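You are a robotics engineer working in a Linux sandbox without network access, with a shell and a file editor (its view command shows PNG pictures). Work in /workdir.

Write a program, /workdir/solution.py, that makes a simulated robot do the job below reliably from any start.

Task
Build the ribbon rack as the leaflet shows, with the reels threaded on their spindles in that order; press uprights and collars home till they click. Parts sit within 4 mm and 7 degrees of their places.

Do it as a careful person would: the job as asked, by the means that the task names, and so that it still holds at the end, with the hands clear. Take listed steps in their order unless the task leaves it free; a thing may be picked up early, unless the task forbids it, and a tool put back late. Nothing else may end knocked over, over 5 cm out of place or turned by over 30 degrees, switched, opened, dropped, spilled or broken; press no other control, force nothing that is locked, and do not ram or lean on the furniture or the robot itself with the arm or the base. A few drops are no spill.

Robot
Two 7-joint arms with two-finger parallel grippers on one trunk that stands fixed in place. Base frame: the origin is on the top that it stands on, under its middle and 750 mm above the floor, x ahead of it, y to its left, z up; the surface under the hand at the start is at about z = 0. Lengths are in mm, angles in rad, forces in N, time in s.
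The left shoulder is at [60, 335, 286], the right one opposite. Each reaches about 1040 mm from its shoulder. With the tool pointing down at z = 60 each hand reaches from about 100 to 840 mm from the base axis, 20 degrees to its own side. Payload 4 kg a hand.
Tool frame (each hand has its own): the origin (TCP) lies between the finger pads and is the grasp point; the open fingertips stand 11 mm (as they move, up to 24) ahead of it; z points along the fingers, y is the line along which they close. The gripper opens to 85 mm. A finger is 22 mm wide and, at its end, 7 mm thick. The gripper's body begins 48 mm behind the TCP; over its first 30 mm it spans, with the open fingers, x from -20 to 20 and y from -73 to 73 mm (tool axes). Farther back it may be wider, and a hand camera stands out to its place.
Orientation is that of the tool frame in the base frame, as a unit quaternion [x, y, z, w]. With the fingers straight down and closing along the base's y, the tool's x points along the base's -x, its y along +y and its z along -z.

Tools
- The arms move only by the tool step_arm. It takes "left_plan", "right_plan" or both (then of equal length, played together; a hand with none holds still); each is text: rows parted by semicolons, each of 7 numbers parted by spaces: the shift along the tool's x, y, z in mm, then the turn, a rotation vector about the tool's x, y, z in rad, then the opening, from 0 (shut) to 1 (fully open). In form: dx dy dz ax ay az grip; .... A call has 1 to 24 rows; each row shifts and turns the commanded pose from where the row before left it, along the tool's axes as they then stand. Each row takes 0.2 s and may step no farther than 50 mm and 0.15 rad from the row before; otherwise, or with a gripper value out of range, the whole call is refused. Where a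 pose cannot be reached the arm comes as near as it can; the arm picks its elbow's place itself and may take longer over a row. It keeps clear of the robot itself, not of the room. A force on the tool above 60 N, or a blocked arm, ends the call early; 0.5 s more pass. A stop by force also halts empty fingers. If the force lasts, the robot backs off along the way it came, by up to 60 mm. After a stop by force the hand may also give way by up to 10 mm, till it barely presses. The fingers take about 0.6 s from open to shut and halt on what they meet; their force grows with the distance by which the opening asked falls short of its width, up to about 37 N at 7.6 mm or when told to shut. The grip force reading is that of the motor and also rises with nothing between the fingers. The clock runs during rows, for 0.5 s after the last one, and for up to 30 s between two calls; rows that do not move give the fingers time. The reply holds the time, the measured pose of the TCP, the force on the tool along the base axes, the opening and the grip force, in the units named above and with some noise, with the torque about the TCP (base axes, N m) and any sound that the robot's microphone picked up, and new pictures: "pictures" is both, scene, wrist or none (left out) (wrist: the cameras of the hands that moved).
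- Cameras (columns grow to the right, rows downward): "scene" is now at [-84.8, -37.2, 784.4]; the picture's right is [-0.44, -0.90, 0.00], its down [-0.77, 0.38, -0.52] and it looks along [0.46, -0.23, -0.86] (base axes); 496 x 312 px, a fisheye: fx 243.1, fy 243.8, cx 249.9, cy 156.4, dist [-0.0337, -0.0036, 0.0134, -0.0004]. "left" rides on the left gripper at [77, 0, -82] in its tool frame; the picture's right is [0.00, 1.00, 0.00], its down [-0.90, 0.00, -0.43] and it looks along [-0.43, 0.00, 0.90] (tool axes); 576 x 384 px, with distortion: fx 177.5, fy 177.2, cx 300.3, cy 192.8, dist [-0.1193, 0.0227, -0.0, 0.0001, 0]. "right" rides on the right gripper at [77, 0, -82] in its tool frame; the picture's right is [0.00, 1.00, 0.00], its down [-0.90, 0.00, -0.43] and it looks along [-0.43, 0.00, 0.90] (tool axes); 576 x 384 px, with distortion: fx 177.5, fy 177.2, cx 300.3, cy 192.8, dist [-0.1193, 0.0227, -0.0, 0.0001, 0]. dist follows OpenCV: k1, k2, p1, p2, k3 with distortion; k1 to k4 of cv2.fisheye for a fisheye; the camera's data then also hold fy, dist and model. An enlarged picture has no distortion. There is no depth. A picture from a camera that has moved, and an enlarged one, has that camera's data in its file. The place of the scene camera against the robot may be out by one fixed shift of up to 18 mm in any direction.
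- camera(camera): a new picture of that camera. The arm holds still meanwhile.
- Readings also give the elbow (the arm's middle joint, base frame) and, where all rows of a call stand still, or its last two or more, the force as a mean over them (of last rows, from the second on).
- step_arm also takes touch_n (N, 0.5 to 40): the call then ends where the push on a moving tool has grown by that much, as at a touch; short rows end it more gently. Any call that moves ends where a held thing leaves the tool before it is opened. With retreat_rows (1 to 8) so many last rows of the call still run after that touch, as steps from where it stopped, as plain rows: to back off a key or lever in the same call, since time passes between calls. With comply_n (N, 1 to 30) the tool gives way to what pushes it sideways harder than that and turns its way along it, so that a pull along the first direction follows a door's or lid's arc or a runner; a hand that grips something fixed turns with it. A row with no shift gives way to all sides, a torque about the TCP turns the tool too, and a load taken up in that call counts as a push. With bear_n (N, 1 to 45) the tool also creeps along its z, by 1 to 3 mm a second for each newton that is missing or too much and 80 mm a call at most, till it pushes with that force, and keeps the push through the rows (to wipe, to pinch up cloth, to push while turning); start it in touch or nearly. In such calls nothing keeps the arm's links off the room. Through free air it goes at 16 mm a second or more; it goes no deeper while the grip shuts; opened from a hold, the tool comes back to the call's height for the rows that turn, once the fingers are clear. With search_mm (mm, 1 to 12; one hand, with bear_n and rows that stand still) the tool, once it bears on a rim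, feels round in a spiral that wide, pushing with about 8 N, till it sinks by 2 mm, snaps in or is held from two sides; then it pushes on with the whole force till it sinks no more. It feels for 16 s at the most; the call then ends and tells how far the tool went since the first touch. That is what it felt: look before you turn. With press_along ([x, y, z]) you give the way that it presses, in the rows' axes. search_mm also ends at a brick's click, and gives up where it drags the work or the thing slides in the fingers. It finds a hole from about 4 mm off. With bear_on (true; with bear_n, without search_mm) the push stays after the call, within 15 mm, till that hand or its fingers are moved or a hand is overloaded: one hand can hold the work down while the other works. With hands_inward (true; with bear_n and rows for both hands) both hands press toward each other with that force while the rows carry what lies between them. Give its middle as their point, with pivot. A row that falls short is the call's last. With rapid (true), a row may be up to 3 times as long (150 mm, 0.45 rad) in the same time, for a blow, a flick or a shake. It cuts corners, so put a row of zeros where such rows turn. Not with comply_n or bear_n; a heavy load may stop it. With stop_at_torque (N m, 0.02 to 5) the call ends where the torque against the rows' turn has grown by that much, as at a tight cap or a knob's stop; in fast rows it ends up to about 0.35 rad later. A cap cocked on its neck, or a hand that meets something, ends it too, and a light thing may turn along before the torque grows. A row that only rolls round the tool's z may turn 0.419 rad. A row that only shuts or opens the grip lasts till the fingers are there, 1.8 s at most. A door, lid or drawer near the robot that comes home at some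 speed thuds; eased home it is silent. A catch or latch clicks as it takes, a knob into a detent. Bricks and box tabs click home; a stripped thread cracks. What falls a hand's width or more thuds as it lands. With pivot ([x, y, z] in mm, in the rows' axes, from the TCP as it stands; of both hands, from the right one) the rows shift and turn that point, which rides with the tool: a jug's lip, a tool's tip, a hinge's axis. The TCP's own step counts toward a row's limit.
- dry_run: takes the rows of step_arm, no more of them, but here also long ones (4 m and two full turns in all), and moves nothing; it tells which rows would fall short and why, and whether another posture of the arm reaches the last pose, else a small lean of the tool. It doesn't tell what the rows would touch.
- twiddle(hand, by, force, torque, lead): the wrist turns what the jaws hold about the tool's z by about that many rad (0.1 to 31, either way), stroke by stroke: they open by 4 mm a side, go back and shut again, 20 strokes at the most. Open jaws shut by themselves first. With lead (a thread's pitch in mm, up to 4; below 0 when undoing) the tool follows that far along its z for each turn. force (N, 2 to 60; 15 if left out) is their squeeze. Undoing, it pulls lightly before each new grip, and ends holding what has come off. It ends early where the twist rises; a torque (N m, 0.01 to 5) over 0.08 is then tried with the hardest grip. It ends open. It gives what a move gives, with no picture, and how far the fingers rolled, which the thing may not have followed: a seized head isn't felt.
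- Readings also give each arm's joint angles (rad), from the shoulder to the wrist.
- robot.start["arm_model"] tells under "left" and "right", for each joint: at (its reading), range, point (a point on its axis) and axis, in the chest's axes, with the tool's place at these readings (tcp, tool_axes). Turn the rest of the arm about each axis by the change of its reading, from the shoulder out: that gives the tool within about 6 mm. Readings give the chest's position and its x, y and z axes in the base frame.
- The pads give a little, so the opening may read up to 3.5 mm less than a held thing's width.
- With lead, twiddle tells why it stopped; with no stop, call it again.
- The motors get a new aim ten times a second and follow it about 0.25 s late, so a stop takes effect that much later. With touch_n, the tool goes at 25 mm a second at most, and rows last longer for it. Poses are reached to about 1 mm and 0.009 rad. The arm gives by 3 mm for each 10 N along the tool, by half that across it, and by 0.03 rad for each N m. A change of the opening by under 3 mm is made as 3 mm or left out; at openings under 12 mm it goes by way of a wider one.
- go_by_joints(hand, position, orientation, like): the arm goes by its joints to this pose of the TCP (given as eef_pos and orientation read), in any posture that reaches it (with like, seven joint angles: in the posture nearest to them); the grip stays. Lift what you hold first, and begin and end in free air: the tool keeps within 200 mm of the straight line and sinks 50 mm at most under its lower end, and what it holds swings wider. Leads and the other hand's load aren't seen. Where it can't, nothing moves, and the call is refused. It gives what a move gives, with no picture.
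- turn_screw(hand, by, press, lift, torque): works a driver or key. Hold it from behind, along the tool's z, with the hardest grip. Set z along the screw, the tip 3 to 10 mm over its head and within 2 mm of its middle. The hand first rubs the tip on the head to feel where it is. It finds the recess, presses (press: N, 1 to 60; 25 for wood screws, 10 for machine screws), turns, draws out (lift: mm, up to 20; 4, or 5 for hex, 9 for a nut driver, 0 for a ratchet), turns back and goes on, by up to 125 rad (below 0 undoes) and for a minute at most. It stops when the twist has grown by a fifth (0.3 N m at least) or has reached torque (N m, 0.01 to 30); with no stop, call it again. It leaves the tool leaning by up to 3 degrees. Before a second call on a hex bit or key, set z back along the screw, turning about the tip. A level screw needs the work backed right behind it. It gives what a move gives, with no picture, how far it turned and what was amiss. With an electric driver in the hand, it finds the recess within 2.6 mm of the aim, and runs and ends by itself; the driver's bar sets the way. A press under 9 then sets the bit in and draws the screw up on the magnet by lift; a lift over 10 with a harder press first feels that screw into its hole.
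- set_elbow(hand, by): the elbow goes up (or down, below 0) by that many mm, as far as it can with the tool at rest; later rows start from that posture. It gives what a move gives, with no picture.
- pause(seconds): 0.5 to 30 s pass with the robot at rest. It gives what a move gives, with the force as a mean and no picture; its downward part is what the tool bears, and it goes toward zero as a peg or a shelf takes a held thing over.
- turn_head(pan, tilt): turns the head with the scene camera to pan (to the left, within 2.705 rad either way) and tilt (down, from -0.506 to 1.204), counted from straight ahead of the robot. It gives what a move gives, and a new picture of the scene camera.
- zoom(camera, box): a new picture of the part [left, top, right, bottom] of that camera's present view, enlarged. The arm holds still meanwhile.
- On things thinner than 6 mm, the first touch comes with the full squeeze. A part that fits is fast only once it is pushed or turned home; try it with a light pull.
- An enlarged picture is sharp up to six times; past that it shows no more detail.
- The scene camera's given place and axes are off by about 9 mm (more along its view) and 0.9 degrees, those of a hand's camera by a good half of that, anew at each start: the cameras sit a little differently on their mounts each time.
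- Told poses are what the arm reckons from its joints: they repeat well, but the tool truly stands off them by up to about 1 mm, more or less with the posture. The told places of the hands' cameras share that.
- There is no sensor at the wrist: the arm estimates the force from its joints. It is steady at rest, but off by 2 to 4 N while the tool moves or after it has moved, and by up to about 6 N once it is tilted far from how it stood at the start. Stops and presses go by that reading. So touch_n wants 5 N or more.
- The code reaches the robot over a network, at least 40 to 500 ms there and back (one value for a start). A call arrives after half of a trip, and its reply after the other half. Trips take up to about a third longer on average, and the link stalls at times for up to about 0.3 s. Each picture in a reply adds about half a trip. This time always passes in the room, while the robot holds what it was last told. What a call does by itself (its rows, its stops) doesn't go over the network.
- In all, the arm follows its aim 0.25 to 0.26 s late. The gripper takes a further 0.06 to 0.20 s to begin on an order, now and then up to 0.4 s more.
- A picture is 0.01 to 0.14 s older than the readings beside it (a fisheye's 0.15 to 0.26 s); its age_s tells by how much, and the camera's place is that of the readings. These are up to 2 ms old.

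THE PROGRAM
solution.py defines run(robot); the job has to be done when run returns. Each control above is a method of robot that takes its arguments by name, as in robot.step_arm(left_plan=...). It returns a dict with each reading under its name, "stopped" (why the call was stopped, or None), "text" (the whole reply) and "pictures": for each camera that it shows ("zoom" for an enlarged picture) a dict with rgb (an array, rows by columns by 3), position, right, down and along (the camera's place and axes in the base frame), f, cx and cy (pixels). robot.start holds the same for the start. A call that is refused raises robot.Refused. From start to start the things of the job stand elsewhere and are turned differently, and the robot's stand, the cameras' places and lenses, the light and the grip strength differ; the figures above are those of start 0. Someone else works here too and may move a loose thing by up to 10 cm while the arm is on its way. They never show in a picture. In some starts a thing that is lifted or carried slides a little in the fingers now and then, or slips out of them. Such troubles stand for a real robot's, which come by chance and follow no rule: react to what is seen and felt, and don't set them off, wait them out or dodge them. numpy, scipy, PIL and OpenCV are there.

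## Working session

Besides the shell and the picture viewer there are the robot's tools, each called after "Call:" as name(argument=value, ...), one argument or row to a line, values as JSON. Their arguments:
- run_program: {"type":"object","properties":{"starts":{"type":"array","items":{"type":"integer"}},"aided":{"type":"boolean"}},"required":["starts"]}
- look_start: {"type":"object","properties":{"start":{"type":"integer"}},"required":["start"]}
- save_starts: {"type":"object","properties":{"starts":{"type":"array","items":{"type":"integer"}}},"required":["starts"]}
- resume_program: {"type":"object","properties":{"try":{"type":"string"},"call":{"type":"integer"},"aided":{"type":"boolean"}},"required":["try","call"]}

Start 0 reads:
t: 0.0
left_eef_pos: [425.9, 172.9, 250.6]
left_orientation: [0.0, 1.0, 0.001, 0.0]
left_wrist_force: [0.0, 0.0, 0.0]
left_ft_torque: [0.0, 0.0, 0.0]
left_gripper_width: 85.3
left_grasp_force: 0.1
left_joint angles: [-0.082, 0.342, -0.649, 1.712, 0.223, 1.164, 2.512]
left_elbow: [195.9, 347.8, 684.1]
right_eef_pos: [485.8, -244.0, 278.0]
right_orientation: [0.0, 1.0, 0.0, 0.0]
right_wrist_force: [0.0, 0.0, 0.0]
right_ft_torque: [0.0, 0.0, 0.0]
right_gripper_width: 85.3
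right_grasp_force: 0.1
right_joint angles: [-0.511, 0.585, -1.178, 1.531, 0.545, 1.393, 2.436]
right_elbow: [254.1, -449.0, 640.1]
chest position: [0.1, 0.1, 285.7]
chest axes: [[1.0, 0.0004, 0.0], [-0.0004, 1.0, 0.0], [0.0, 0.0, 1.0]]
head pan, tilt: [-0.459, 1.026]
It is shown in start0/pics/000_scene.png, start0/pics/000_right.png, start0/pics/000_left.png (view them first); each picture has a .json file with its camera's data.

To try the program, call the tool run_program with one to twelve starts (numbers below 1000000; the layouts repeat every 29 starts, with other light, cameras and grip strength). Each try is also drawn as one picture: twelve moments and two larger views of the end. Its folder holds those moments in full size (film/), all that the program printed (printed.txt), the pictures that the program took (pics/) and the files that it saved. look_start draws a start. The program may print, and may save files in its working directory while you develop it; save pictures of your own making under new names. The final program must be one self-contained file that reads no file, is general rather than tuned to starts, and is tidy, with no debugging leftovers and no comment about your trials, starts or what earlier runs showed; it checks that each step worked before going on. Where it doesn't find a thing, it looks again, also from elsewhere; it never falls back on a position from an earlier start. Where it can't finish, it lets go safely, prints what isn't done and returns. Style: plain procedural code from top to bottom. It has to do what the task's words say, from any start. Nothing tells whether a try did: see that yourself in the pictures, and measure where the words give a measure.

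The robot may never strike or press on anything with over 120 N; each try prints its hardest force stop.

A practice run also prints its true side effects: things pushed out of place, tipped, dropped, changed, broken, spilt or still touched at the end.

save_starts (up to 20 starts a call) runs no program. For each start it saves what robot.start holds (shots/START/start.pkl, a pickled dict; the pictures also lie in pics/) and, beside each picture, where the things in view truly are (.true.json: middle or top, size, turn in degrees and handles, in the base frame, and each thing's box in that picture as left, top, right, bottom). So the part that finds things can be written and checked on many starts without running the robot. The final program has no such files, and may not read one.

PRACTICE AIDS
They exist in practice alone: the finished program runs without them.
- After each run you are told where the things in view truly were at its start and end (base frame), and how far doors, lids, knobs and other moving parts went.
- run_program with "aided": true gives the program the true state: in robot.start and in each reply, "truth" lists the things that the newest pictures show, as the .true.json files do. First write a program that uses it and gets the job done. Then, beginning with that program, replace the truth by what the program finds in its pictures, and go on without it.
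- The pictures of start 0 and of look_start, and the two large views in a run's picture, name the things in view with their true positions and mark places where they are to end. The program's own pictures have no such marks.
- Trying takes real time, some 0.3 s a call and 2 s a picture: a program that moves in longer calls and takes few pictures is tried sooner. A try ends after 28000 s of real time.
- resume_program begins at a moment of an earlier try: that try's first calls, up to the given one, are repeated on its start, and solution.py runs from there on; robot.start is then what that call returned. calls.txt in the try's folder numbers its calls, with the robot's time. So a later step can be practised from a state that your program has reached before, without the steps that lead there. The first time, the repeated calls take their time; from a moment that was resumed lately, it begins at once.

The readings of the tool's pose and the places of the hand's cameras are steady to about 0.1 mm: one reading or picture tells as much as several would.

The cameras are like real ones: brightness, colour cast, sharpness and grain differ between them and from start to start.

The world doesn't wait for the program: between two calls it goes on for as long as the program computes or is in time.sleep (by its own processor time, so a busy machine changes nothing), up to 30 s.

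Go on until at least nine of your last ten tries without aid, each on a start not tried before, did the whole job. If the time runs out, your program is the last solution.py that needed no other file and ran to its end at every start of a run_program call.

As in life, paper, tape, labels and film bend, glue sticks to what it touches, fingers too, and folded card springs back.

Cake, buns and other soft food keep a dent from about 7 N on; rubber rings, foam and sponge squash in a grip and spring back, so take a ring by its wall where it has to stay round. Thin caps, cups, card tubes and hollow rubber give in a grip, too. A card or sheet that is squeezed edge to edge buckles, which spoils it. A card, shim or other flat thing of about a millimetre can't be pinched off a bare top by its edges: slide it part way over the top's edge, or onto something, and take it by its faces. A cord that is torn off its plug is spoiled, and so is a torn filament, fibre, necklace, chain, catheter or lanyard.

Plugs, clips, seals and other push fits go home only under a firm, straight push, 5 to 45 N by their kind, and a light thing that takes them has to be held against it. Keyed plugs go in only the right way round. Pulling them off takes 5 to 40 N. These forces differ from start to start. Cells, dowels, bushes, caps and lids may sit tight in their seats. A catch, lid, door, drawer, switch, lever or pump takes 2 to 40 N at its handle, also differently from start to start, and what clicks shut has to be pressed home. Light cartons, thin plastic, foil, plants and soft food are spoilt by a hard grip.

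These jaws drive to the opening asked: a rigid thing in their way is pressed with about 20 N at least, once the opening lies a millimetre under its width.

```bash
cd /workdir; ls -laR . | head -50; cat start0/pics/*.json; nproc; free -g
```

```text
.:
total 16
drwxr-xr-x  4 agent agent 4096 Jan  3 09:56 .
drwxr-xr-x 22 root  root  4096 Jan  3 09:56 ..
drwxr-xr-x  2 agent agent 4096 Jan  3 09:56 pics
drwxr-xr-x  3 agent agent 4096 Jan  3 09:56 start0

./pics:
total 8
drwxr-xr-x 2 agent agent 4096 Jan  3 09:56 .
drwxr-xr-x 4 agent agent 4096 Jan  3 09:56 ..

./start0:
total 12
drwxr-xr-x 3 agent agent 4096 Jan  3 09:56 .
drwxr-xr-x 4 agent agent 4096 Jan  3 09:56 ..
drwxr-xr-x 2 agent agent 4096 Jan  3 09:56 pics

./start0/pics:
total 1000
drwxr-xr-x 2 agent agent   4096 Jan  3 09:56 .
drwxr-xr-x 3 agent agent   4096 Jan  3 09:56 ..
-rw-r--r-- 1 agent agent    264 Jan  1  1970 000_left.json
-rw-r--r-- 1 agent agent 348190 Jan  1  1970 000_left.png
-rw-r--r-- 1 agent agent    269 Jan  1  1970 000_right.json
-rw-r--r-- 1 agent agent 365079 Jan  1  1970 000_right.png
-rw-r--r-- 1 agent agent    274 Jan  1  1970 000_scene.json
-rw-r--r-- 1 agent agent 279431 Jan  1  1970 000_scene.png
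{"position": [350.1, 173.6, 333.0], "right": [-0.0005, 1.0, 0.0005], "down": [0.9029, 0.0002, 0.43], "along": [0.43, 0.0006, -0.9029], "f": 177.5, "cx": 300.3, "cy": 192.8, "fy": 177.2, "dist": [-0.1193, 0.0227, -0.0, 0.0001, 0], "model": "radial", "age_s": 0.044}{"position": [409.2, -243.7, 359.8], "right": [0.0001, 1.0, -0.0006], "down": [0.9027, 0.0002, 0.4304], "along": [0.4304, -0.0005, -0.9027], "f": 177.5, "cx": 300.3, "cy": 192.8, "fy": 177.2, "dist": [-0.1193, 0.0227, -0.0, 0.0001, 0], "model": "radial", "age_s": 0.02}{"position": [-84.8, -37.2, 784.4], "right": [-0.4423, -0.8969, 0.0], "down": [-0.7674, 0.3785, -0.5176], "along": [0.4642, -0.2289, -0.8556], "f": 243.1, "cx": 249.9, "cy": 156.4, "fy": 243.8, "dist": [-0.0337, -0.0036, 0.0134, -0.0004], "model": "fisheye", "age_s": 0.254}2
               total        used        free      shared  buff/cache   available
Mem:               3           0           3           0           0           3
Swap:              0           0           0
```

View /workdir/start0/pics/000_scene.png

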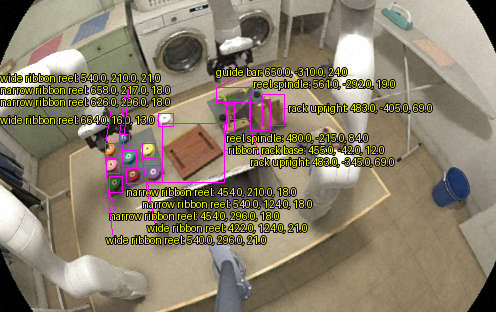

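View /workdir/start0/pics/000_right.png

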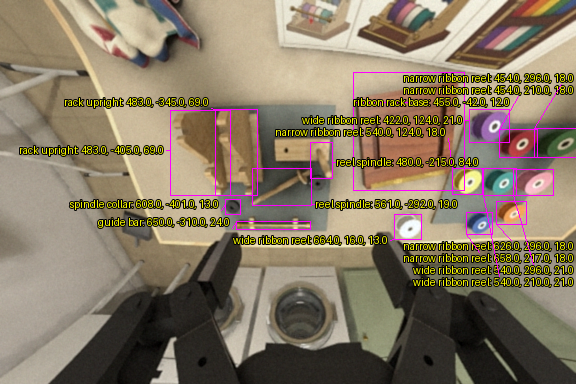

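View /workdir/start0/pics/000_left.png

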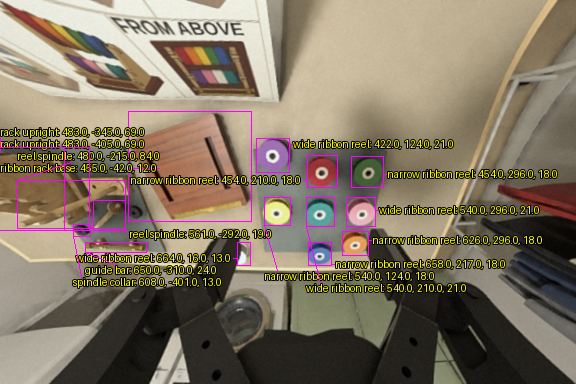

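Call:
save_starts(
  starts=[0,1,2,3,4,5,6,7,8,9,10,11,12,13,14,15,16,17,18,19],
)

```text
shots/0: start.pkl, pics/000_scene.true.json, pics/000_right.true.json, pics/000_left.true.json
shots/1: start.pkl, pics/000_scene.true.json, pics/000_right.true.json, pics/000_left.true.json
shots/2: start.pkl, pics/000_scene.true.json, pics/000_right.true.json, pics/000_left.true.json
shots/3: start.pkl, pics/000_scene.true.json, pics/000_right.true.json, pics/000_left.true.json
shots/4: start.pkl, pics/000_scene.true.json, pics/000_right.true.json, pics/000_left.true.json
shots/5: start.pkl, pics/000_scene.true.json, pics/000_right.true.json, pics/000_left.true.json
shots/6: start.pkl, pics/000_scene.true.json, pics/000_right.true.json, pics/000_left.true.json
shots/7: start.pkl, pics/000_scene.true.json, pics/000_right.true.json, pics/000_left.true.json
shots/8: start.pkl, pics/000_scene.true.json, pics/000_right.true.json, pics/000_left.true.json
shots/9: start.pkl, pics/000_scene.true.json, pics/000_right.true.json, pics/000_left.true.json
shots/10: start.pkl, pics/000_scene.true.json, pics/000_right.true.json, pics/000_left.true.json
shots/11: start.pkl, pics/000_scene.true.json, pics/000_right.true.json, pics/000_left.true.json
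shots/12: start.pkl, pics/000_scene.true.json, pics/000_right.true.json, pics/000_left.true.json
shots/13: start.pkl, pics/000_scene.true.json, pics/000_right.true.json, pics/000_left.true.json
shots/14: start.pkl, pics/000_scene.true.json, pics/000_right.true.json, pics/000_left.true.json
shots/15: start.pkl, pics/000_scene.true.json, pics/000_right.true.json, pics/000_left.true.json
shots/16: start.pkl, pics/000_scene.true.json, pics/000_right.true.json, pics/000_left.true.json
shots/17: start.pkl, pics/000_scene.true.json, pics/000_right.true.json, pics/000_left.true.json
shots/18: start.pkl, pics/000_scene.true.json, pics/000_right.true.json, pics/000_left.true.json
shots/19: start.pkl, pics/000_scene.true.json, pics/000_right.true.json, pics/000_left.true.json
```

Call:
look_start(
  start=1,
)

```text
t: 0.0
left_eef_pos: [430.6, 162.7, 323.6]
left_orientation: [0.001, 1.0, 0.0, 0.0]
left_wrist_force: [0.0, 0.0, 0.0]
left_ft_torque: [0.0, 0.0, 0.0]
left_gripper_width: 85.1
left_grasp_force: 0.1
left_joint angles: [-0.019, 0.29, -0.593, 1.517, 0.162, 1.384, 2.559]
left_elbow: [176.0, 339.1, 689.9]
right_eef_pos: [420.7, -186.3, 348.8]
right_orientation: [0.0, 1.0, 0.0, 0.001]
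right_wrist_force: [0.0, 0.0, 0.0]
right_ft_torque: [0.0, 0.0, 0.0]
right_gripper_width: 85.1
right_grasp_force: 0.0
right_joint angles: [-0.25, 0.271, -0.827, 1.501, 0.201, 1.456, 2.559]
right_elbow: [163.1, -364.1, 693.1]
chest position: [0.2, -0.0, 285.7]
chest axes: [[1.0, 0.0004, 0.0], [-0.0004, 1.0, 0.0], [0.0, 0.0, 1.0]]
head pan, tilt: [-0.222, 1.197]
pictures: runs/002_start1/pics/000_scene.png, runs/002_start1/pics/000_right.png, runs/002_start1/pics/000_left.png
```

```bash
cd /workdir; ls -R shots/0 runs; cat shots/0/pics/000_scene.true.json; echo; cat shots/0/pics/000_right.true.json; echo; python3 -c "
import pickle
d=pickle.load(open('shots/0/start.pkl','rb'))
for k,v in d.items():
    if k=='pictures':
        for c,p in v.items(): print(c,{a:(b.shape if hasattr(b,'shape') and b.ndim>1 else b) for a,b in p.items()})
    else: print(k,v)
"; python3 -V; pip list 2>/dev/null
```

```text
runs:
002_start1

runs/002_start1:
pics

runs/002_start1/pics:
000_left.json
000_left.png
000_right.json
000_right.png
000_scene.json
000_scene.png

shots/0:
pics
start.pkl

shots/0/pics:
000_left.json
000_left.png
000_left.true.json
000_right.json
000_right.png
000_right.true.json
000_scene.json
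000_scene.png
000_scene.true.json
{"time_s": 0.0, "things": [{"name": "ribbon rack base", "centre": [455.0, -42.0, 12.0], "size": [184.0, 177.0, 24.0], "yaw": 103.0, "tilt": 0, "foot_top_z": [0.0, 24.0], "box": [162, 123, 224, 182]}, {"name": "reel spindle", "centre": [561.0, -292.0, 19.0], "size": [32.0, 32.0, 149.0], "yaw": 32.0, "tilt": 95, "foot_top_z": [-4.0, 42.0], "box": [229, 99, 249, 119]}, {"name": "narrow ribbon reel", "centre": [454.0, 210.0, 18.0], "size": [54.0, 54.0, 20.0], "yaw": 90.0, "tilt": 0, "foot_top_z": [8.0, 28.0], "box": [126, 168, 141, 183]}, {"name": "narrow ribbon reel", "centre": [626.0, 296.0, 18.0], "size": [54.0, 54.0, 20.0], "yaw": 90.0, "tilt": 0, "foot_top_z": [8.0, 28.0], "box": [105, 143, 117, 158]}, {"name": "narrow ribbon reel", "centre": [540.0, 124.0, 18.0], "size": [54.0, 54.0, 20.0], "yaw": 90.0, "tilt": 0, "foot_top_z": [8.0, 28.0], "box": [142, 143, 155, 158]}, {"name": "narrow ribbon reel", "centre": [454.0, 296.0, 18.0], "size": [54.0, 54.0, 20.0], "yaw": 90.0, "tilt": 0, "foot_top_z": [8.0, 28.0], "box": [109, 176, 122, 192]}, {"name": "narrow ribbon reel", "centre": [658.0, 217.0, 18.0], "size": [54.0, 54.0, 20.0], "yaw": 83.0, "tilt": 0, "foot_top_z": [8.0, 28.0], "box": [119, 134, 129, 145]}, {"name": "reel spindle", "centre": [480.0, -215.0, 84.0], "size": [32.0, 32.0, 149.0], "yaw": 90.0, "tilt": 0, "foot_top_z": [9.0, 158.0], "box": [226, 104, 234, 131]}, {"name": "wide ribbon reel", "centre": [422.0, 124.0, 21.0], "size": [54.0, 54.0, 25.0], "yaw": 167.0, "tilt": 0, "foot_top_z": [8.0, 33.0], "box": [147, 165, 162, 182]}, {"name": "wide ribbon reel", "centre": [540.0, 296.0, 21.0], "size": [54.0, 54.0, 25.0], "yaw": 90.0, "tilt": 0, "foot_top_z": [8.0, 33.0], "box": [106, 159, 119, 173]}, {"name": "wide ribbon reel",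 "centre": [664.0, 16.0, 13.0], "size": [54.0, 54.0, 25.0], "yaw": 145.0, "tilt": 0, "foot_top_z": [0.0, 25.0], "box": [158, 113, 173, 126]}, {"name": "wide ribbon reel", "centre": [540.0, 210.0, 21.0], "size": [54.0, 54.0, 25.0], "yaw": 90.0, "tilt": 0, "foot_top_z": [8.0, 33.0], "box": [122, 150, 136, 165]}, {"name": "guide bar", "centre": [650.0, -310.0, 24.0], "size": [168.0, 15.0, 15.0], "yaw": 90.0, "tilt": 0, "foot_top_z": [16.0, 32.0], "box": [216, 87, 253, 102]}, {"name": "rack upright", "centre": [483.0, -405.0, 69.0], "size": [12.0, 150.0, 120.0], "yaw": 90.0, "tilt": 0, "foot_top_z": [9.0, 129.0], "box": [262, 94, 284, 125]}, {"name": "rack upright", "centre": [483.0, -345.0, 69.0], "size": [12.0, 150.0, 120.0], "yaw": 90.0, "tilt": 0, "foot_top_z": [9.0, 129.0], "box": [250, 99, 270, 130]}, {"name": "spindle collar", "centre": [608.0, -401.0, 13.0], "size": [32.0, 30.0, 10.0], "yaw": -90.0, "tilt": 0, "foot_top_z": [8.0, 18.0]}]}
{"time_s": 0.0, "things": [{"name": "ribbon rack base", "centre": [455.0, -42.0, 12.0], "size": [184.0, 177.0, 24.0], "yaw": 103.0, "tilt": 0, "foot_top_z": [0.0, 24.0], "box": [353, 72, 464, 190]}, {"name": "reel spindle", "centre": [561.0, -292.0, 19.0], "size": [32.0, 32.0, 149.0], "yaw": 32.0, "tilt": 95, "foot_top_z": [-4.0, 42.0], "box": [252, 168, 311, 205]}, {"name": "narrow ribbon reel", "centre": [454.0, 210.0, 18.0], "size": [54.0, 54.0, 20.0], "yaw": 90.0, "tilt": 0, "foot_top_z": [8.0, 28.0], "box": [499, 129, 537, 157]}, {"name": "narrow ribbon reel", "centre": [626.0, 296.0, 18.0], "size": [54.0, 54.0, 20.0], "yaw": 90.0, "tilt": 0, "foot_top_z": [8.0, 28.0], "box": [496, 201, 526, 224]}, {"name": "narrow ribbon reel", "centre": [540.0, 124.0, 18.0], "size": [54.0, 54.0, 20.0], "yaw": 90.0, "tilt": 0, "foot_top_z": [8.0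, 28.0], "box": [452, 168, 482, 194]}, {"name": "narrow ribbon reel", "centre": [454.0, 296.0, 18.0], "size": [54.0, 54.0, 20.0], "yaw": 90.0, "tilt": 0, "foot_top_z": [8.0, 28.0], "box": [534, 128, 588, 157]}, {"name": "narrow ribbon reel", "centre": [658.0, 217.0, 18.0], "size": [54.0, 54.0, 20.0], "yaw": 83.0, "tilt": 0, "foot_top_z": [8.0, 28.0], "box": [466, 212, 492, 234]}, {"name": "reel spindle", "centre": [480.0, -215.0, 84.0], "size": [32.0, 32.0, 149.0], "yaw": 90.0, "tilt": 0, "foot_top_z": [9.0, 158.0], "box": [310, 142, 332, 178]}, {"name": "wide ribbon reel", "centre": [422.0, 124.0, 21.0], "size": [54.0, 54.0, 25.0], "yaw": 167.0, "tilt": 0, "foot_top_z": [8.0, 33.0], "box": [469, 109, 509, 142]}, {"name": "wide ribbon reel", "centre": [540.0, 296.0, 21.0], "size": [54.0, 54.0, 25.0], "yaw": 90.0, "tilt": 0, "foot_top_z": [8.0, 33.0], "box": [513, 169, 553, 195]}, {"name": "wide ribbon reel", "centre": [664.0, 16.0, 13.0], "size": [54.0, 54.0, 25.0], "yaw": 145.0, "tilt": 0, "foot_top_z": [0.0, 25.0], "box": [394, 214, 421, 239]}, {"name": "wide ribbon reel", "centre": [540.0, 210.0, 21.0], "size": [54.0, 54.0, 25.0], "yaw": 90.0, "tilt": 0, "foot_top_z": [8.0, 33.0], "box": [483, 168, 516, 195]}, {"name": "guide bar", "centre": [650.0, -310.0, 24.0], "size": [168.0, 15.0, 15.0], "yaw": 90.0, "tilt": 0, "foot_top_z": [16.0, 32.0], "box": [236, 221, 310, 229]}, {"name": "rack upright", "centre": [483.0, -405.0, 69.0], "size": [12.0, 150.0, 120.0], "yaw": 90.0, "tilt": 0, "foot_top_z": [9.0, 129.0], "box": [170, 110, 230, 195]}, {"name": "rack upright", "centre": [483.0, -345.0, 69.0], "size": [12.0, 150.0, 120.0], "yaw": 90.0, "tilt": 0, "foot_top_z": [9.0, 129.0], "box": [215, 109, 257, 195]}, {"name": "spindle collar", "centre": [608.0, -401.0, 13.0], "size":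 [32.0, 30.0, 10.0], "yaw": -90.0, "tilt": 0, "foot_top_z": [8.0, 18.0], "box": [225, 199, 240, 214]}]}
stopped None
text t: 0.0
left_eef_pos: [425.9, 172.9, 250.6]
left_orientation: [0.0, 1.0, 0.001, 0.0]
left_wrist_force: [0.0, 0.0, 0.0]
left_ft_torque: [0.0, 0.0, 0.0]
left_gripper_width: 85.3
left_grasp_force: 0.1
left_joint angles: [-0.082, 0.342, -0.649, 1.712, 0.223, 1.164, 2.512]
left_elbow: [195.9, 347.8, 684.1]
right_eef_pos: [485.8, -244.0, 278.0]
right_orientation: [0.0, 1.0, 0.0, 0.0]
right_wrist_force: [0.0, 0.0, 0.0]
right_ft_torque: [0.0, 0.0, 0.0]
right_gripper_width: 85.3
right_grasp_force: 0.1
right_joint angles: [-0.511, 0.585, -1.178, 1.531, 0.545, 1.393, 2.436]
right_elbow: [254.1, -449.0, 640.1]
chest position: [0.1, 0.1, 285.7]
chest axes: [[1.0, 0.0004, 0.0], [-0.0004, 1.0, 0.0], [0.0, 0.0, 1.0]]
head pan, tilt: [-0.459, 1.026]
t 0.0
left_eef_pos [425.9, 172.9, 250.6]
left_orientation [0.0, 1.0, 0.001, 0.0]
left_wrist_force [0.0, 0.0, 0.0]
left_ft_torque [0.0, 0.0, 0.0]
left_gripper_width 85.3
left_grasp_force 0.1
left_joint angles [-0.082, 0.342, -0.649, 1.712, 0.223, 1.164, 2.512]
left_elbow [195.9, 347.8, 684.1]
right_eef_pos [485.8, -244.0, 278.0]
right_orientation [0.0, 1.0, 0.0, 0.0]
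right_wrist_force [0.0, 0.0, 0.0]
right_ft_torque [0.0, 0.0, 0.0]
right_gripper_width 85.3
right_grasp_force 0.1
right_joint angles [-0.511, 0.585, -1.178, 1.531, 0.545, 1.393, 2.436]
right_elbow [254.1, -449.0, 640.1]
chest position [0.1, 0.1, 285.7]
chest axes [[1.0, 0.0004, 0.0], [-0.0004, 1.0, 0.0], [0.0, 0.0, 1.0]]
head pan, tilt [-0.459, 1.026]
scene {'position': array([-84.8, -37.2, 784.4]), 'right': array([-0.4423, -0.8969,  0.    ]), 'down': array([-0.7674,  0.3785, -0.5176]), 'along': array([ 0.4642, -0.2289, -0.8556]), 'f': 243.1, 'cx': 249.9, 'cy': 156.4, 'fy': 243.8, 'dist': array([-0.0337, -0.0036,  0.0134, -0.0004]), 'model': 'fisheye', 'age_s': 0.254, 'rgb': (312, 496, 3)}
right {'position': array([ 409.2, -243.7,  359.8]), 'right': array([ 1.e-04,  1.e+00, -6.e-04]), 'down': array([9.027e-01, 2.000e-04, 4.304e-01]), 'along': array([ 4.304e-01, -5.000e-04, -9.027e-01]), 'f': 177.5, 'cx': 300.3, 'cy': 192.8, 'fy': 177.2, 'dist': array([-1.193e-01,  2.270e-02, -0.000e+00,  1.000e-04,  0.000e+00]), 'model': 'radial', 'age_s': 0.02, 'rgb': (384, 576, 3)}
left {'position': array([350.1, 173.6, 333. ]), 'right': array([-5.e-04,  1.e+00,  5.e-04]), 'down': array([9.029e-01, 2.000e-04, 4.300e-01]), 'along': array([ 4.300e-01,  6.000e-04, -9.029e-01]), 'f': 177.5, 'cx': 300.3, 'cy': 192.8, 'fy': 177.2, 'dist': array([-1.193e-01,  2.270e-02, -0.000e+00,  1.000e-04,  0.000e+00]), 'model': 'radial', 'age_s': 0.044, 'rgb': (384, 576, 3)}
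arm_model {'left': {'at': [-0.08133, 0.34174, -0.64961, 1.71164, 0.2234, 1.16448, 2.51188], 'range': [[-3.05433, 3.05433], [-2.19911, 2.19911], [-3.05433, 3.05433], [0.03491, 2.53073], [-3.05433, 3.05433], [-2.04204, 2.04204], [-3.05433, 3.05433]], 'point': [[60.0, 330.0, -128.3], [59.6, 335.4, 0.0], [129.3, 347.4, 198.3], [196.4, 347.8, 397.8], [347.9, 229.8, 316.4], [426.4, 172.4, 274.4], [426.2, 172.5, 107.0]], 'axis': [[0.0, 0.0, -1.0], [-0.0812, 0.9967, 0.0], [0.334, 0.0272, 0.9422], [0.5033, 0.84, -0.2027], [0.7422, -0.5404, -0.3964], [0.5889, 0.8082, 0.0006], [-0.0007, 0.0013, -1.0]], 'slides': [False, False, False, False, False, False, False], 'tcp': [426.1, 172.7, -35.1], 'tool_axes': [[-1.0, -0.0001, 0.0007], [-0.0001, 1.0, 0.0013], [-0.0007, 0.0013, -1.0]]}, 'right': {'at': [-0.51156, 0.58416, -1.17827, 1.53048, 0.54437, 1.39242, 2.43596], 'range': [[-3.05433, 3.05433], [-2.19911, 2.19911], [-3.05433, 3.05433], [0.03491, 2.53073], [-3.05433, 3.05433], [-2.04204, 2.04204], [-3.05433, 3.05433]], 'point': [[60.0, -330.0, -128.3], [57.4, -334.7, 0.0], [155.4, -397.1, 175.5], [253.5, -449.3, 354.3], [406.6, -311.8, 320.6], [485.9, -244.1, 301.8], [485.8, -244.0, 134.4]], 'axis': [[0.0, 0.0, 1.0], [0.4896, 0.8719, 0.0], [-0.4809, 0.27, -0.8342], [-0.4847, 0.7109, 0.5095], [-0.7494, -0.638, 0.1772], [-0.6482, 0.7614, -0.0001], [-0.0003, -0.0001, 1.0]], 'slides': [False, False, False, False, False, False, False], 'tcp': [485.8, -243.9, -7.7], 'tool_axes': [[-1.0, 0.0004, -0.0003], [0.0004, 1.0, 0.0001], [0.0003, 0.0001, -1.0]]}}
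Python 3.13.15
```

View /workdir/runs/002_start1/pics/000_scene.png

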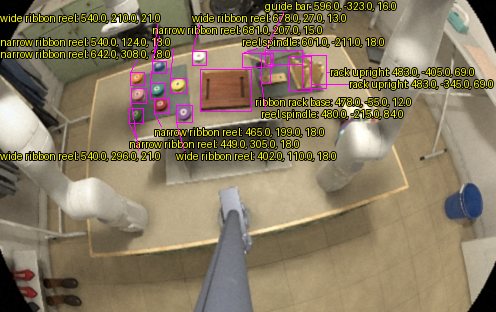

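```bash
cd /workdir; cat > tab.py <<'E'
import json,glob,sys
for s in range(int(sys.argv[1]),int(sys.argv[2])):
    th={}
    for c in ('scene','left','right'):
        try: d=json.load(open(f'shots/{s}/pics/000_{c}.true.json'))
        except: continue
        for t in d['things']:
            th[(t['name'],tuple(t['centre']))]=t
    print('--- start',s)
    for k in sorted(th):
        t=th[k]
        print('  ',t['name'],t['centre'],t['size'],t['yaw'],t['tilt'],t['foot_top_z'],{a:b for a,b in t.items() if a not in('name','centre','size','yaw','tilt','foot_top_z','box')} or '')
E
python3 tab.py 0 8
cat > solution.py <<'E'
import numpy as np
def run(robot):
    r=robot.turn_head(pan=0.0,tilt=1.1)
    r=robot.zoom(camera='scene',box=[120,80,380,240])
    r=robot.zoom(camera='left',box=[0,0,300,130])
    r=robot.zoom(camera='right',box=[270,0,576,120])
    r=robot.zoom(camera='right',box=[160,100,350,240])
    r=robot.zoom(camera='right',box=[340,60,480,200])
    r=robot.zoom(camera='left',box=[230,120,410,280])
    print(r['text'])
    print({k:v for k,v in r['pictures']['zoom'].items() if k!='rgb'}, r['pictures']['zoom']['rgb'].shape)
E
```

```text
--- start 0
   guide bar [650.0, -310.0, 24.0] [168.0, 15.0, 15.0] 90.0 0 [16.0, 32.0] 
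   narrow ribbon reel [454.0, 210.0, 18.0] [54.0, 54.0, 20.0] 90.0 0 [8.0, 28.0] 
   narrow ribbon reel [454.0, 296.0, 18.0] [54.0, 54.0, 20.0] 90.0 0 [8.0, 28.0] 
   narrow ribbon reel [540.0, 124.0, 18.0] [54.0, 54.0, 20.0] 90.0 0 [8.0, 28.0] 
   narrow ribbon reel [626.0, 296.0, 18.0] [54.0, 54.0, 20.0] 90.0 0 [8.0, 28.0] 
   narrow ribbon reel [658.0, 217.0, 18.0] [54.0, 54.0, 20.0] 83.0 0 [8.0, 28.0] 
   rack upright [483.0, -405.0, 69.0] [12.0, 150.0, 120.0] 90.0 0 [9.0, 129.0] 
   rack upright [483.0, -345.0, 69.0] [12.0, 150.0, 120.0] 90.0 0 [9.0, 129.0] 
   reel spindle [480.0, -215.0, 84.0] [32.0, 32.0, 149.0] 90.0 0 [9.0, 158.0] 
   reel spindle [561.0, -292.0, 19.0] [32.0, 32.0, 149.0] 32.0 95 [-4.0, 42.0] 
   ribbon rack base [455.0, -42.0, 12.0] [184.0, 177.0, 24.0] 103.0 0 [0.0, 24.0] 
   spindle collar [608.0, -401.0, 13.0] [32.0, 30.0, 10.0] -90.0 0 [8.0, 18.0] 
   wide ribbon reel [422.0, 124.0, 21.0] [54.0, 54.0, 25.0] 167.0 0 [8.0, 33.0] 
   wide ribbon reel [540.0, 210.0, 21.0] [54.0, 54.0, 25.0] 90.0 0 [8.0, 33.0] 
   wide ribbon reel [540.0, 296.0, 21.0] [54.0, 54.0, 25.0] 90.0 0 [8.0, 33.0] 
   wide ribbon reel [664.0, 16.0, 13.0] [54.0, 54.0, 25.0] 145.0 0 [0.0, 25.0] 
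--- start 1
   guide bar [596.0, -323.0, 16.0] [168.0, 15.0, 15.0] -79.0 0 [8.0, 23.0] 
   narrow ribbon reel [449.0, 305.0, 18.0] [54.0, 54.0, 20.0] -20.0 0 [8.0, 28.0] 
   narrow ribbon reel [465.0, 199.0, 18.0] [54.0, 54.0, 20.0] 106.0 0 [8.0, 28.0] 
   narrow ribbon reel [540.0, 124.0, 18.0] [54.0, 54.0, 20.0] 90.0 0 [8.0, 28.0] 
   narrow ribbon reel [642.0, 308.0, 18.0] [54.0, 54.0, 20.0] -160.0 0 [8.0, 28.0] 
   narrow ribbon reel [681.0, 207.0, 15.0] [54.0, 54.0, 20.0] 7.0 11 [-1.0, 31.0] 
   rack upright [483.0, -405.0, 69.0] [12.0, 150.0, 120.0] 90.0 0 [9.0, 129.0] 
   rack upright [483.0, -345.0, 69.0] [12.0, 150.0, 120.0] 90.0 0 [9.0, 129.0] 
   reel spindle [480.0, -215.0, 84.0] [32.0, 32.0, 149.0] 90.0 0 [9.0, 158.0] 
   reel spindle [601.0, -211.0, 18.0] [32.0, 32.0, 149.0] -49.0 97 [-7.0, 42.0] 
   ribbon rack base [478.0, -55.0, 12.0] [184.0, 177.0, 24.0] 81.0 0 [0.0, 24.0] 
   spindle collar [714.0, -328.0, 5.0] [32.0, 30.0, 10.0] 168.0 0 [0.0, 10.0] 
   wide ribbon reel [402.0, 110.0, 18.0] [54.0, 54.0, 25.0] -49.0 13 [-3.0, 39.0] 
   wide ribbon reel [540.0, 210.0, 21.0] [54.0, 54.0, 25.0] 90.0 0 [8.0, 33.0] 
   wide ribbon reel [540.0, 296.0, 21.0] [54.0, 54.0, 25.0] 90.0 0 [8.0, 33.0] 
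   wide ribbon reel [678.0, 27.0, 13.0] [54.0, 54.0, 25.0] 55.0 0 [0.0, 25.0] 
--- start 2
   guide bar [638.0, -388.0, 14.0] [168.0, 15.0, 15.0] 117.0 120 [0.0, 27.0] 
   narrow ribbon reel [404.0, 307.0, 16.0] [54.0, 54.0, 20.0] 39.0 13 [-2.0, 34.0] 
   narrow ribbon reel [418.0, 223.0, 18.0] [54.0, 54.0, 20.0] 0.0 0 [8.0, 28.0] 
   narrow ribbon reel [566.0, 130.0, 18.0] [54.0, 54.0, 20.0] -71.0 0 [8.0, 28.0] 
   narrow ribbon reel [626.0, 296.0, 18.0] [54.0, 54.0, 20.0] 90.0 0 [8.0, 28.0] 
   narrow ribbon reel [631.0, 228.0, 18.0] [54.0, 54.0, 20.0] 1.0 0 [8.0, 28.0] 
   rack upright [487.0, -408.0, 69.0] [12.0, 150.0, 120.0] 90.0 0 [9.0, 129.0] 
   rack upright [487.0, -348.0, 69.0] [12.0, 150.0, 120.0] 90.0 0 [9.0, 129.0] 
   reel spindle [483.0, -278.0, 84.0] [32.0, 32.0, 149.0] 90.0 0 [9.0, 158.0] 
   reel spindle [483.0, -218.0, 84.0] [32.0, 32.0, 149.0] 90.0 0 [9.0, 158.0] 
   ribbon rack base [480.0, -55.0, 12.0] [184.0, 177.0, 24.0] 87.0 0 [0.0, 24.0] 
   spindle collar [573.0, -282.0, 13.0] [32.0, 30.0, 10.0] 90.0 0 [8.0, 18.0] 
   wide ribbon reel [373.0, 128.0, 13.0] [54.0, 54.0, 25.0] 95.0 0 [0.0, 25.0] 
   wide ribbon reel [540.0, 210.0, 21.0] [54.0, 54.0, 25.0] 90.0 0 [8.0, 33.0] 
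   wide ribbon reel [540.0, 296.0, 21.0] [54.0, 54.0, 25.0] 90.0 0 [8.0, 33.0] 
   wide ribbon reel [668.0, 69.0, 17.0] [54.0, 54.0, 25.0] -163.0 11 [-1.0, 36.0] 
--- start 3
   guide bar [686.0, -295.0, 12.0] [168.0, 15.0, 15.0] -65.0 3 [0.0, 24.0] 
   narrow ribbon reel [454.0, 210.0, 18.0] [54.0, 54.0, 20.0] 90.0 0 [8.0, 28.0] 
   narrow ribbon reel [454.0, 296.0, 18.0] [54.0, 54.0, 20.0] 90.0 0 [8.0, 28.0] 
   narrow ribbon reel [540.0, 124.0, 18.0] [54.0, 54.0, 20.0] 90.0 0 [8.0, 28.0] 
   narrow ribbon reel [626.0, 210.0, 18.0] [54.0, 54.0, 20.0] 90.0 0 [8.0, 28.0] 
   narrow ribbon reel [705.0, 287.0, 10.0] [54.0, 54.0, 20.0] 17.0 0 [0.0, 20.0] 
   rack upright [480.0, -352.0, 69.0] [12.0, 150.0, 120.0] 95.0 0 [9.0, 129.0] 
   rack upright [485.0, -412.0, 69.0] [12.0, 150.0, 120.0] 95.0 0 [9.0, 129.0] 
   reel spindle [466.0, -223.0, 84.0] [32.0, 32.0, 149.0] 95.0 0 [9.0, 158.0] 
   reel spindle [471.0, -283.0, 84.0] [32.0, 32.0, 149.0] 95.0 0 [9.0, 158.0] 
   ribbon rack base [583.0, -65.0, 12.0] [184.0, 177.0, 24.0] 176.0 0 [0.0, 24.0] 
   spindle collar [688.0, -347.0, 10.0] [32.0, 30.0, 10.0] -71.0 19 [-1.0, 21.0] 
   wide ribbon reel [345.0, 203.0, 13.0] [54.0, 54.0, 25.0] 132.0 0 [0.0, 25.0] 
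   wide ribbon reel [540.0, 210.0, 21.0] [54.0, 54.0, 25.0] 90.0 0 [8.0, 33.0] 
   wide ribbon reel [540.0, 296.0, 21.0] [54.0, 54.0, 25.0] 90.0 0 [8.0, 33.0] 
   wide ribbon reel [628.0, 80.0, 19.0] [54.0, 54.0, 25.0] -40.0 16 [-3.0, 42.0] 
--- start 4
   guide bar [606.0, -334.0, 19.0] [168.0, 15.0, 15.0] 110.0 2 [8.0, 30.0] 
   narrow ribbon reel [454.0, 210.0, 18.0] [54.0, 54.0, 20.0] 90.0 0 [8.0, 28.0] 
   narrow ribbon reel [454.0, 296.0, 18.0] [54.0, 54.0, 20.0] 90.0 0 [8.0, 28.0] 
   narrow ribbon reel [552.0, 171.0, 18.0] [54.0, 54.0, 20.0] -77.0 0 [8.0, 28.0] 
   narrow ribbon reel [648.0, 315.0, 18.0] [54.0, 54.0, 20.0] -64.0 0 [8.0, 28.0] 
   narrow ribbon reel [664.0, 187.0, 18.0] [54.0, 54.0, 20.0] 11.0 0 [8.0, 28.0] 
   rack upright [483.0, -405.0, 69.0] [12.0, 150.0, 120.0] 90.0 0 [9.0, 129.0] 
   rack upright [483.0, -345.0, 69.0] [12.0, 150.0, 120.0] 90.0 0 [9.0, 129.0] 
   reel spindle [407.0, -461.0, 11.0] [32.0, 32.0, 149.0] 80.0 95 [-16.0, 37.0] 
   reel spindle [480.0, -215.0, 84.0] [32.0, 32.0, 149.0] 90.0 0 [9.0, 158.0] 
   ribbon rack base [507.0, -52.0, 12.0] [184.0, 177.0, 24.0] 81.0 0 [0.0, 24.0] 
   spindle collar [570.0, -280.0, 13.0] [32.0, 30.0, 10.0] 90.0 0 [8.0, 18.0] 
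   wide ribbon reel [381.0, 267.0, 13.0] [54.0, 54.0, 25.0] 2.0 0 [0.0, 25.0] 
   wide ribbon reel [394.0, 126.0, 17.0] [54.0, 54.0, 25.0] -16.0 10 [-1.0, 35.0] 
   wide ribbon reel [540.0, 296.0, 21.0] [54.0, 54.0, 25.0] 90.0 0 [8.0, 33.0] 
   wide ribbon reel [668.0, 25.0, 13.0] [54.0, 54.0, 25.0] -136.0 0 [0.0, 25.0] 
--- start 5
   guide bar [690.0, -320.0, 8.0] [168.0, 15.0, 15.0] -88.0 0 [0.0, 15.0] 
   narrow ribbon reel [444.0, 200.0, 18.0] [54.0, 54.0, 20.0] 166.0 0 [8.0, 28.0] 
   narrow ribbon reel [454.0, 314.0, 18.0] [54.0, 54.0, 20.0] -73.0 0 [8.0, 28.0] 
   narrow ribbon reel [540.0, 124.0, 18.0] [54.0, 54.0, 20.0] 90.0 0 [8.0, 28.0] 
   narrow ribbon reel [626.0, 210.0, 18.0] [54.0, 54.0, 20.0] 90.0 0 [8.0, 28.0] 
   narrow ribbon reel [708.0, 213.0, 10.0] [54.0, 54.0, 20.0] 0.0 0 [0.0, 20.0] 
   rack upright [483.0, -405.0, 69.0] [12.0, 150.0, 120.0] 90.0 0 [9.0, 129.0] 
   rack upright [483.0, -345.0, 69.0] [12.0, 150.0, 120.0] 90.0 0 [9.0, 129.0] 
   reel spindle [480.0, -215.0, 84.0] [32.0, 32.0, 149.0] 90.0 0 [9.0, 158.0] 
   reel spindle [548.0, -268.0, 19.0] [32.0, 32.0, 149.0] -164.0 95 [-8.0, 45.0] 
   ribbon rack base [527.0, -53.0, 12.0] [184.0, 177.0, 24.0] 95.0 0 [0.0, 24.0] 
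   spindle collar [610.0, -417.0, 13.0] [32.0, 30.0, 10.0] -9.0 0 [8.0, 18.0] 
   wide ribbon reel [450.0, 104.0, 21.0] [54.0, 54.0, 25.0] 82.0 0 [8.0, 33.0] 
   wide ribbon reel [540.0, 210.0, 21.0] [54.0, 54.0, 25.0] 90.0 0 [8.0, 33.0] 
   wide ribbon reel [582.0, 309.0, 21.0] [54.0, 54.0, 25.0] 123.0 0 [8.0, 33.0] 
   wide ribbon reel [675.0, -113.0, 13.0] [54.0, 54.0, 25.0] -18.0 0 [0.0, 25.0] 
--- start 6
   guide bar [650.0, -410.0, 24.0] [168.0, 15.0, 15.0] 90.0 0 [16.0, 32.0] 
   narrow ribbon reel [427.0, 119.0, 18.0] [54.0, 54.0, 20.0] -77.0 0 [8.0, 28.0] 
   narrow ribbon reel [454.0, 196.0, 18.0] [54.0, 54.0, 20.0] 90.0 0 [8.0, 28.0] 
   narrow ribbon reel [540.0, 24.0, 18.0] [54.0, 54.0, 20.0] 90.0 0 [8.0, 28.0] 
   narrow ribbon reel [661.0, 106.0, 18.0] [54.0, 54.0, 20.0] -75.0 0 [8.0, 28.0] 
   narrow ribbon reel [664.0, 215.0, 18.0] [54.0, 54.0, 20.0] -145.0 0 [8.0, 28.0] 
   rack upright [483.0, -505.0, 69.0] [12.0, 150.0, 120.0] 90.0 0 [9.0, 129.0] 
   rack upright [483.0, -445.0, 69.0] [12.0, 150.0, 120.0] 90.0 0 [9.0, 129.0] 
   reel spindle [480.0, -315.0, 84.0] [32.0, 32.0, 149.0] 90.0 0 [9.0, 158.0] 
   reel spindle [694.0, -426.0, 15.0] [32.0, 32.0, 149.0] 20.0 99 [-16.0, 46.0] 
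   ribbon rack base [504.0, -143.0, 12.0] [184.0, 177.0, 24.0] 9.0 0 [0.0, 24.0] 
   spindle collar [609.0, -422.0, 13.0] [32.0, 30.0, 10.0] -117.0 0 [8.0, 18.0] 
   wide ribbon reel [430.0, 14.0, 21.0] [54.0, 54.0, 25.0] -129.0 0 [8.0, 33.0] 
   wide ribbon reel [540.0, 110.0, 21.0] [54.0, 54.0, 25.0] 90.0 0 [8.0, 33.0] 
   wide ribbon reel [540.0, 196.0, 21.0] [54.0, 54.0, 25.0] 90.0 0 [8.0, 33.0] 
   wide ribbon reel [705.0, -96.0, 13.0] [54.0, 54.0, 25.0] -43.0 0 [0.0, 25.0] 
--- start 7
   guide bar [650.0, -360.0, 24.0] [168.0, 15.0, 15.0] 90.0 0 [16.0, 32.0] 
   narrow ribbon reel [411.0, 249.0, 17.0] [54.0, 54.0, 20.0] -47.0 17 [-3.0, 38.0] 
   narrow ribbon reel [454.0, 160.0, 18.0] [54.0, 54.0, 20.0] 90.0 0 [8.0, 28.0] 
   narrow ribbon reel [540.0, 74.0, 18.0] [54.0, 54.0, 20.0] 90.0 0 [8.0, 28.0] 
   narrow ribbon reel [705.0, 146.0, 10.0] [54.0, 54.0, 20.0] 77.0 0 [0.0, 20.0] 
   narrow ribbon reel [707.0, 254.0, 10.0] [54.0, 54.0, 20.0] 139.0 0 [0.0, 20.0] 
   rack upright [483.0, -455.0, 69.0] [12.0, 150.0, 120.0] 90.0 0 [9.0, 129.0] 
   rack upright [483.0, -395.0, 69.0] [12.0, 150.0, 120.0] 90.0 0 [9.0, 129.0] 
   reel spindle [480.0, -265.0, 84.0] [32.0, 32.0, 149.0] 90.0 0 [9.0, 158.0] 
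   reel spindle [595.0, -422.0, 19.0] [32.0, 32.0, 149.0] 33.0 95 [-4.0, 42.0] 
   ribbon rack base [467.0, -95.0, 12.0] [184.0, 177.0, 24.0] 83.0 0 [0.0, 24.0] 
   spindle collar [704.0, -409.0, 5.0] [32.0, 30.0, 10.0] -6.0 0 [0.0, 10.0] 
   wide ribbon reel [432.0, 74.0, 21.0] [54.0, 54.0, 25.0] -126.0 0 [8.0, 33.0] 
   wide ribbon reel [548.0, 258.0, 21.0] [54.0, 54.0, 25.0] 37.0 0 [8.0, 33.0] 
   wide ribbon reel [613.0, 152.0, 21.0] [54.0, 54.0, 25.0] -114.0 0 [8.0, 33.0] 
   wide ribbon reel [678.0, -178.0, 13.0] [54.0, 54.0, 25.0] 172.0 0 [0.0, 25.0] 
```

Call:
run_program(
  starts=[0],
  aided=true,
)

```text
start 0: the program ran to its end; ended at 4 s after 7 calls; force stops 0; side effects: none; picture: runs/003_start0/film.png
truly, at the start (base frame, mm): ribbon rack base middle [455.0, -42.0, 12.0], turned 103.0 degrees; reel spindle middle [561.0, -292.0, 19.0], turned 32.0 degrees; narrow ribbon reel middle [454.0, 210.0, 18.0], turned 90.0 degrees; narrow ribbon reel middle [626.0, 296.0, 18.0], turned 90.0 degrees; narrow ribbon reel middle [540.0, 124.0, 18.0], turned 90.0 degrees; narrow ribbon reel middle [454.0, 296.0, 18.0], turned 90.0 degrees; narrow ribbon reel middle [658.0, 217.0, 18.0], turned 83.0 degrees; reel spindle middle [480.0, -215.0, 84.0], turned 90.0 degrees; wide ribbon reel middle [422.0, 124.0, 21.0], turned 167.0 degrees; wide ribbon reel middle [540.0, 296.0, 21.0], turned 90.0 degrees; wide ribbon reel middle [664.0, 16.0, 13.0], turned 145.0 degrees; wide ribbon reel middle [540.0, 210.0, 21.0], turned 90.0 degrees; guide bar middle [650.0, -310.0, 24.0], turned 90.0 degrees; rack upright middle [483.0, -405.0, 69.0], turned 90.0 degrees; rack upright middle [483.0, -345.0, 69.0], turned 90.0 degrees; spindle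 collar middle [608.0, -401.0, 13.0], turned -90.0 degrees
truly, at the end (base frame, mm): ribbon rack base middle [455.0, -42.0, 12.0], turned 103.0 degrees; reel spindle middle [561.0, -292.0, 19.0], turned 32.0 degrees; narrow ribbon reel middle [454.0, 210.0, 18.0], turned 90.0 degrees; narrow ribbon reel middle [626.0, 296.0, 18.0], turned 90.0 degrees; narrow ribbon reel middle [540.0, 124.0, 18.0], turned 90.0 degrees; narrow ribbon reel middle [454.0, 296.0, 18.0], turned 90.0 degrees; narrow ribbon reel middle [658.0, 217.0, 18.0], turned 83.0 degrees; reel spindle middle [480.0, -215.0, 84.0], turned 90.0 degrees; wide ribbon reel middle [422.0, 124.0, 21.0], turned 167.0 degrees; wide ribbon reel middle [540.0, 296.0, 21.0], turned 90.0 degrees; wide ribbon reel middle [664.0, 16.0, 13.0], turned 145.0 degrees; wide ribbon reel middle [540.0, 210.0, 21.0], turned 90.0 degrees; guide bar middle [650.0, -310.0, 24.0], turned 90.0 degrees; rack upright middle [483.0, -405.0, 69.0], turned 90.0 degrees; rack upright middle [483.0, -345.0, 69.0], turned 90.0 degrees; spindle collar middle [608.0, -401.0, 13.0], turned -90.0 degrees
2.23 times; it has an f, cx and cy of its own
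{'position': array([350.1, 173.6, 333. ]), 'right': array([-5.e-04,  1.e+00,  4.e-04]), 'down': array([9.029e-01, 2.000e-04, 4.300e-01]), 'along': array([ 4.300e-01,  5.000e-04, -9.029e-01]), 'f': 395.0, 'cx': 238.2, 'cy': 173.8, 'age_s': 0.051} (384, 576, 3)
```

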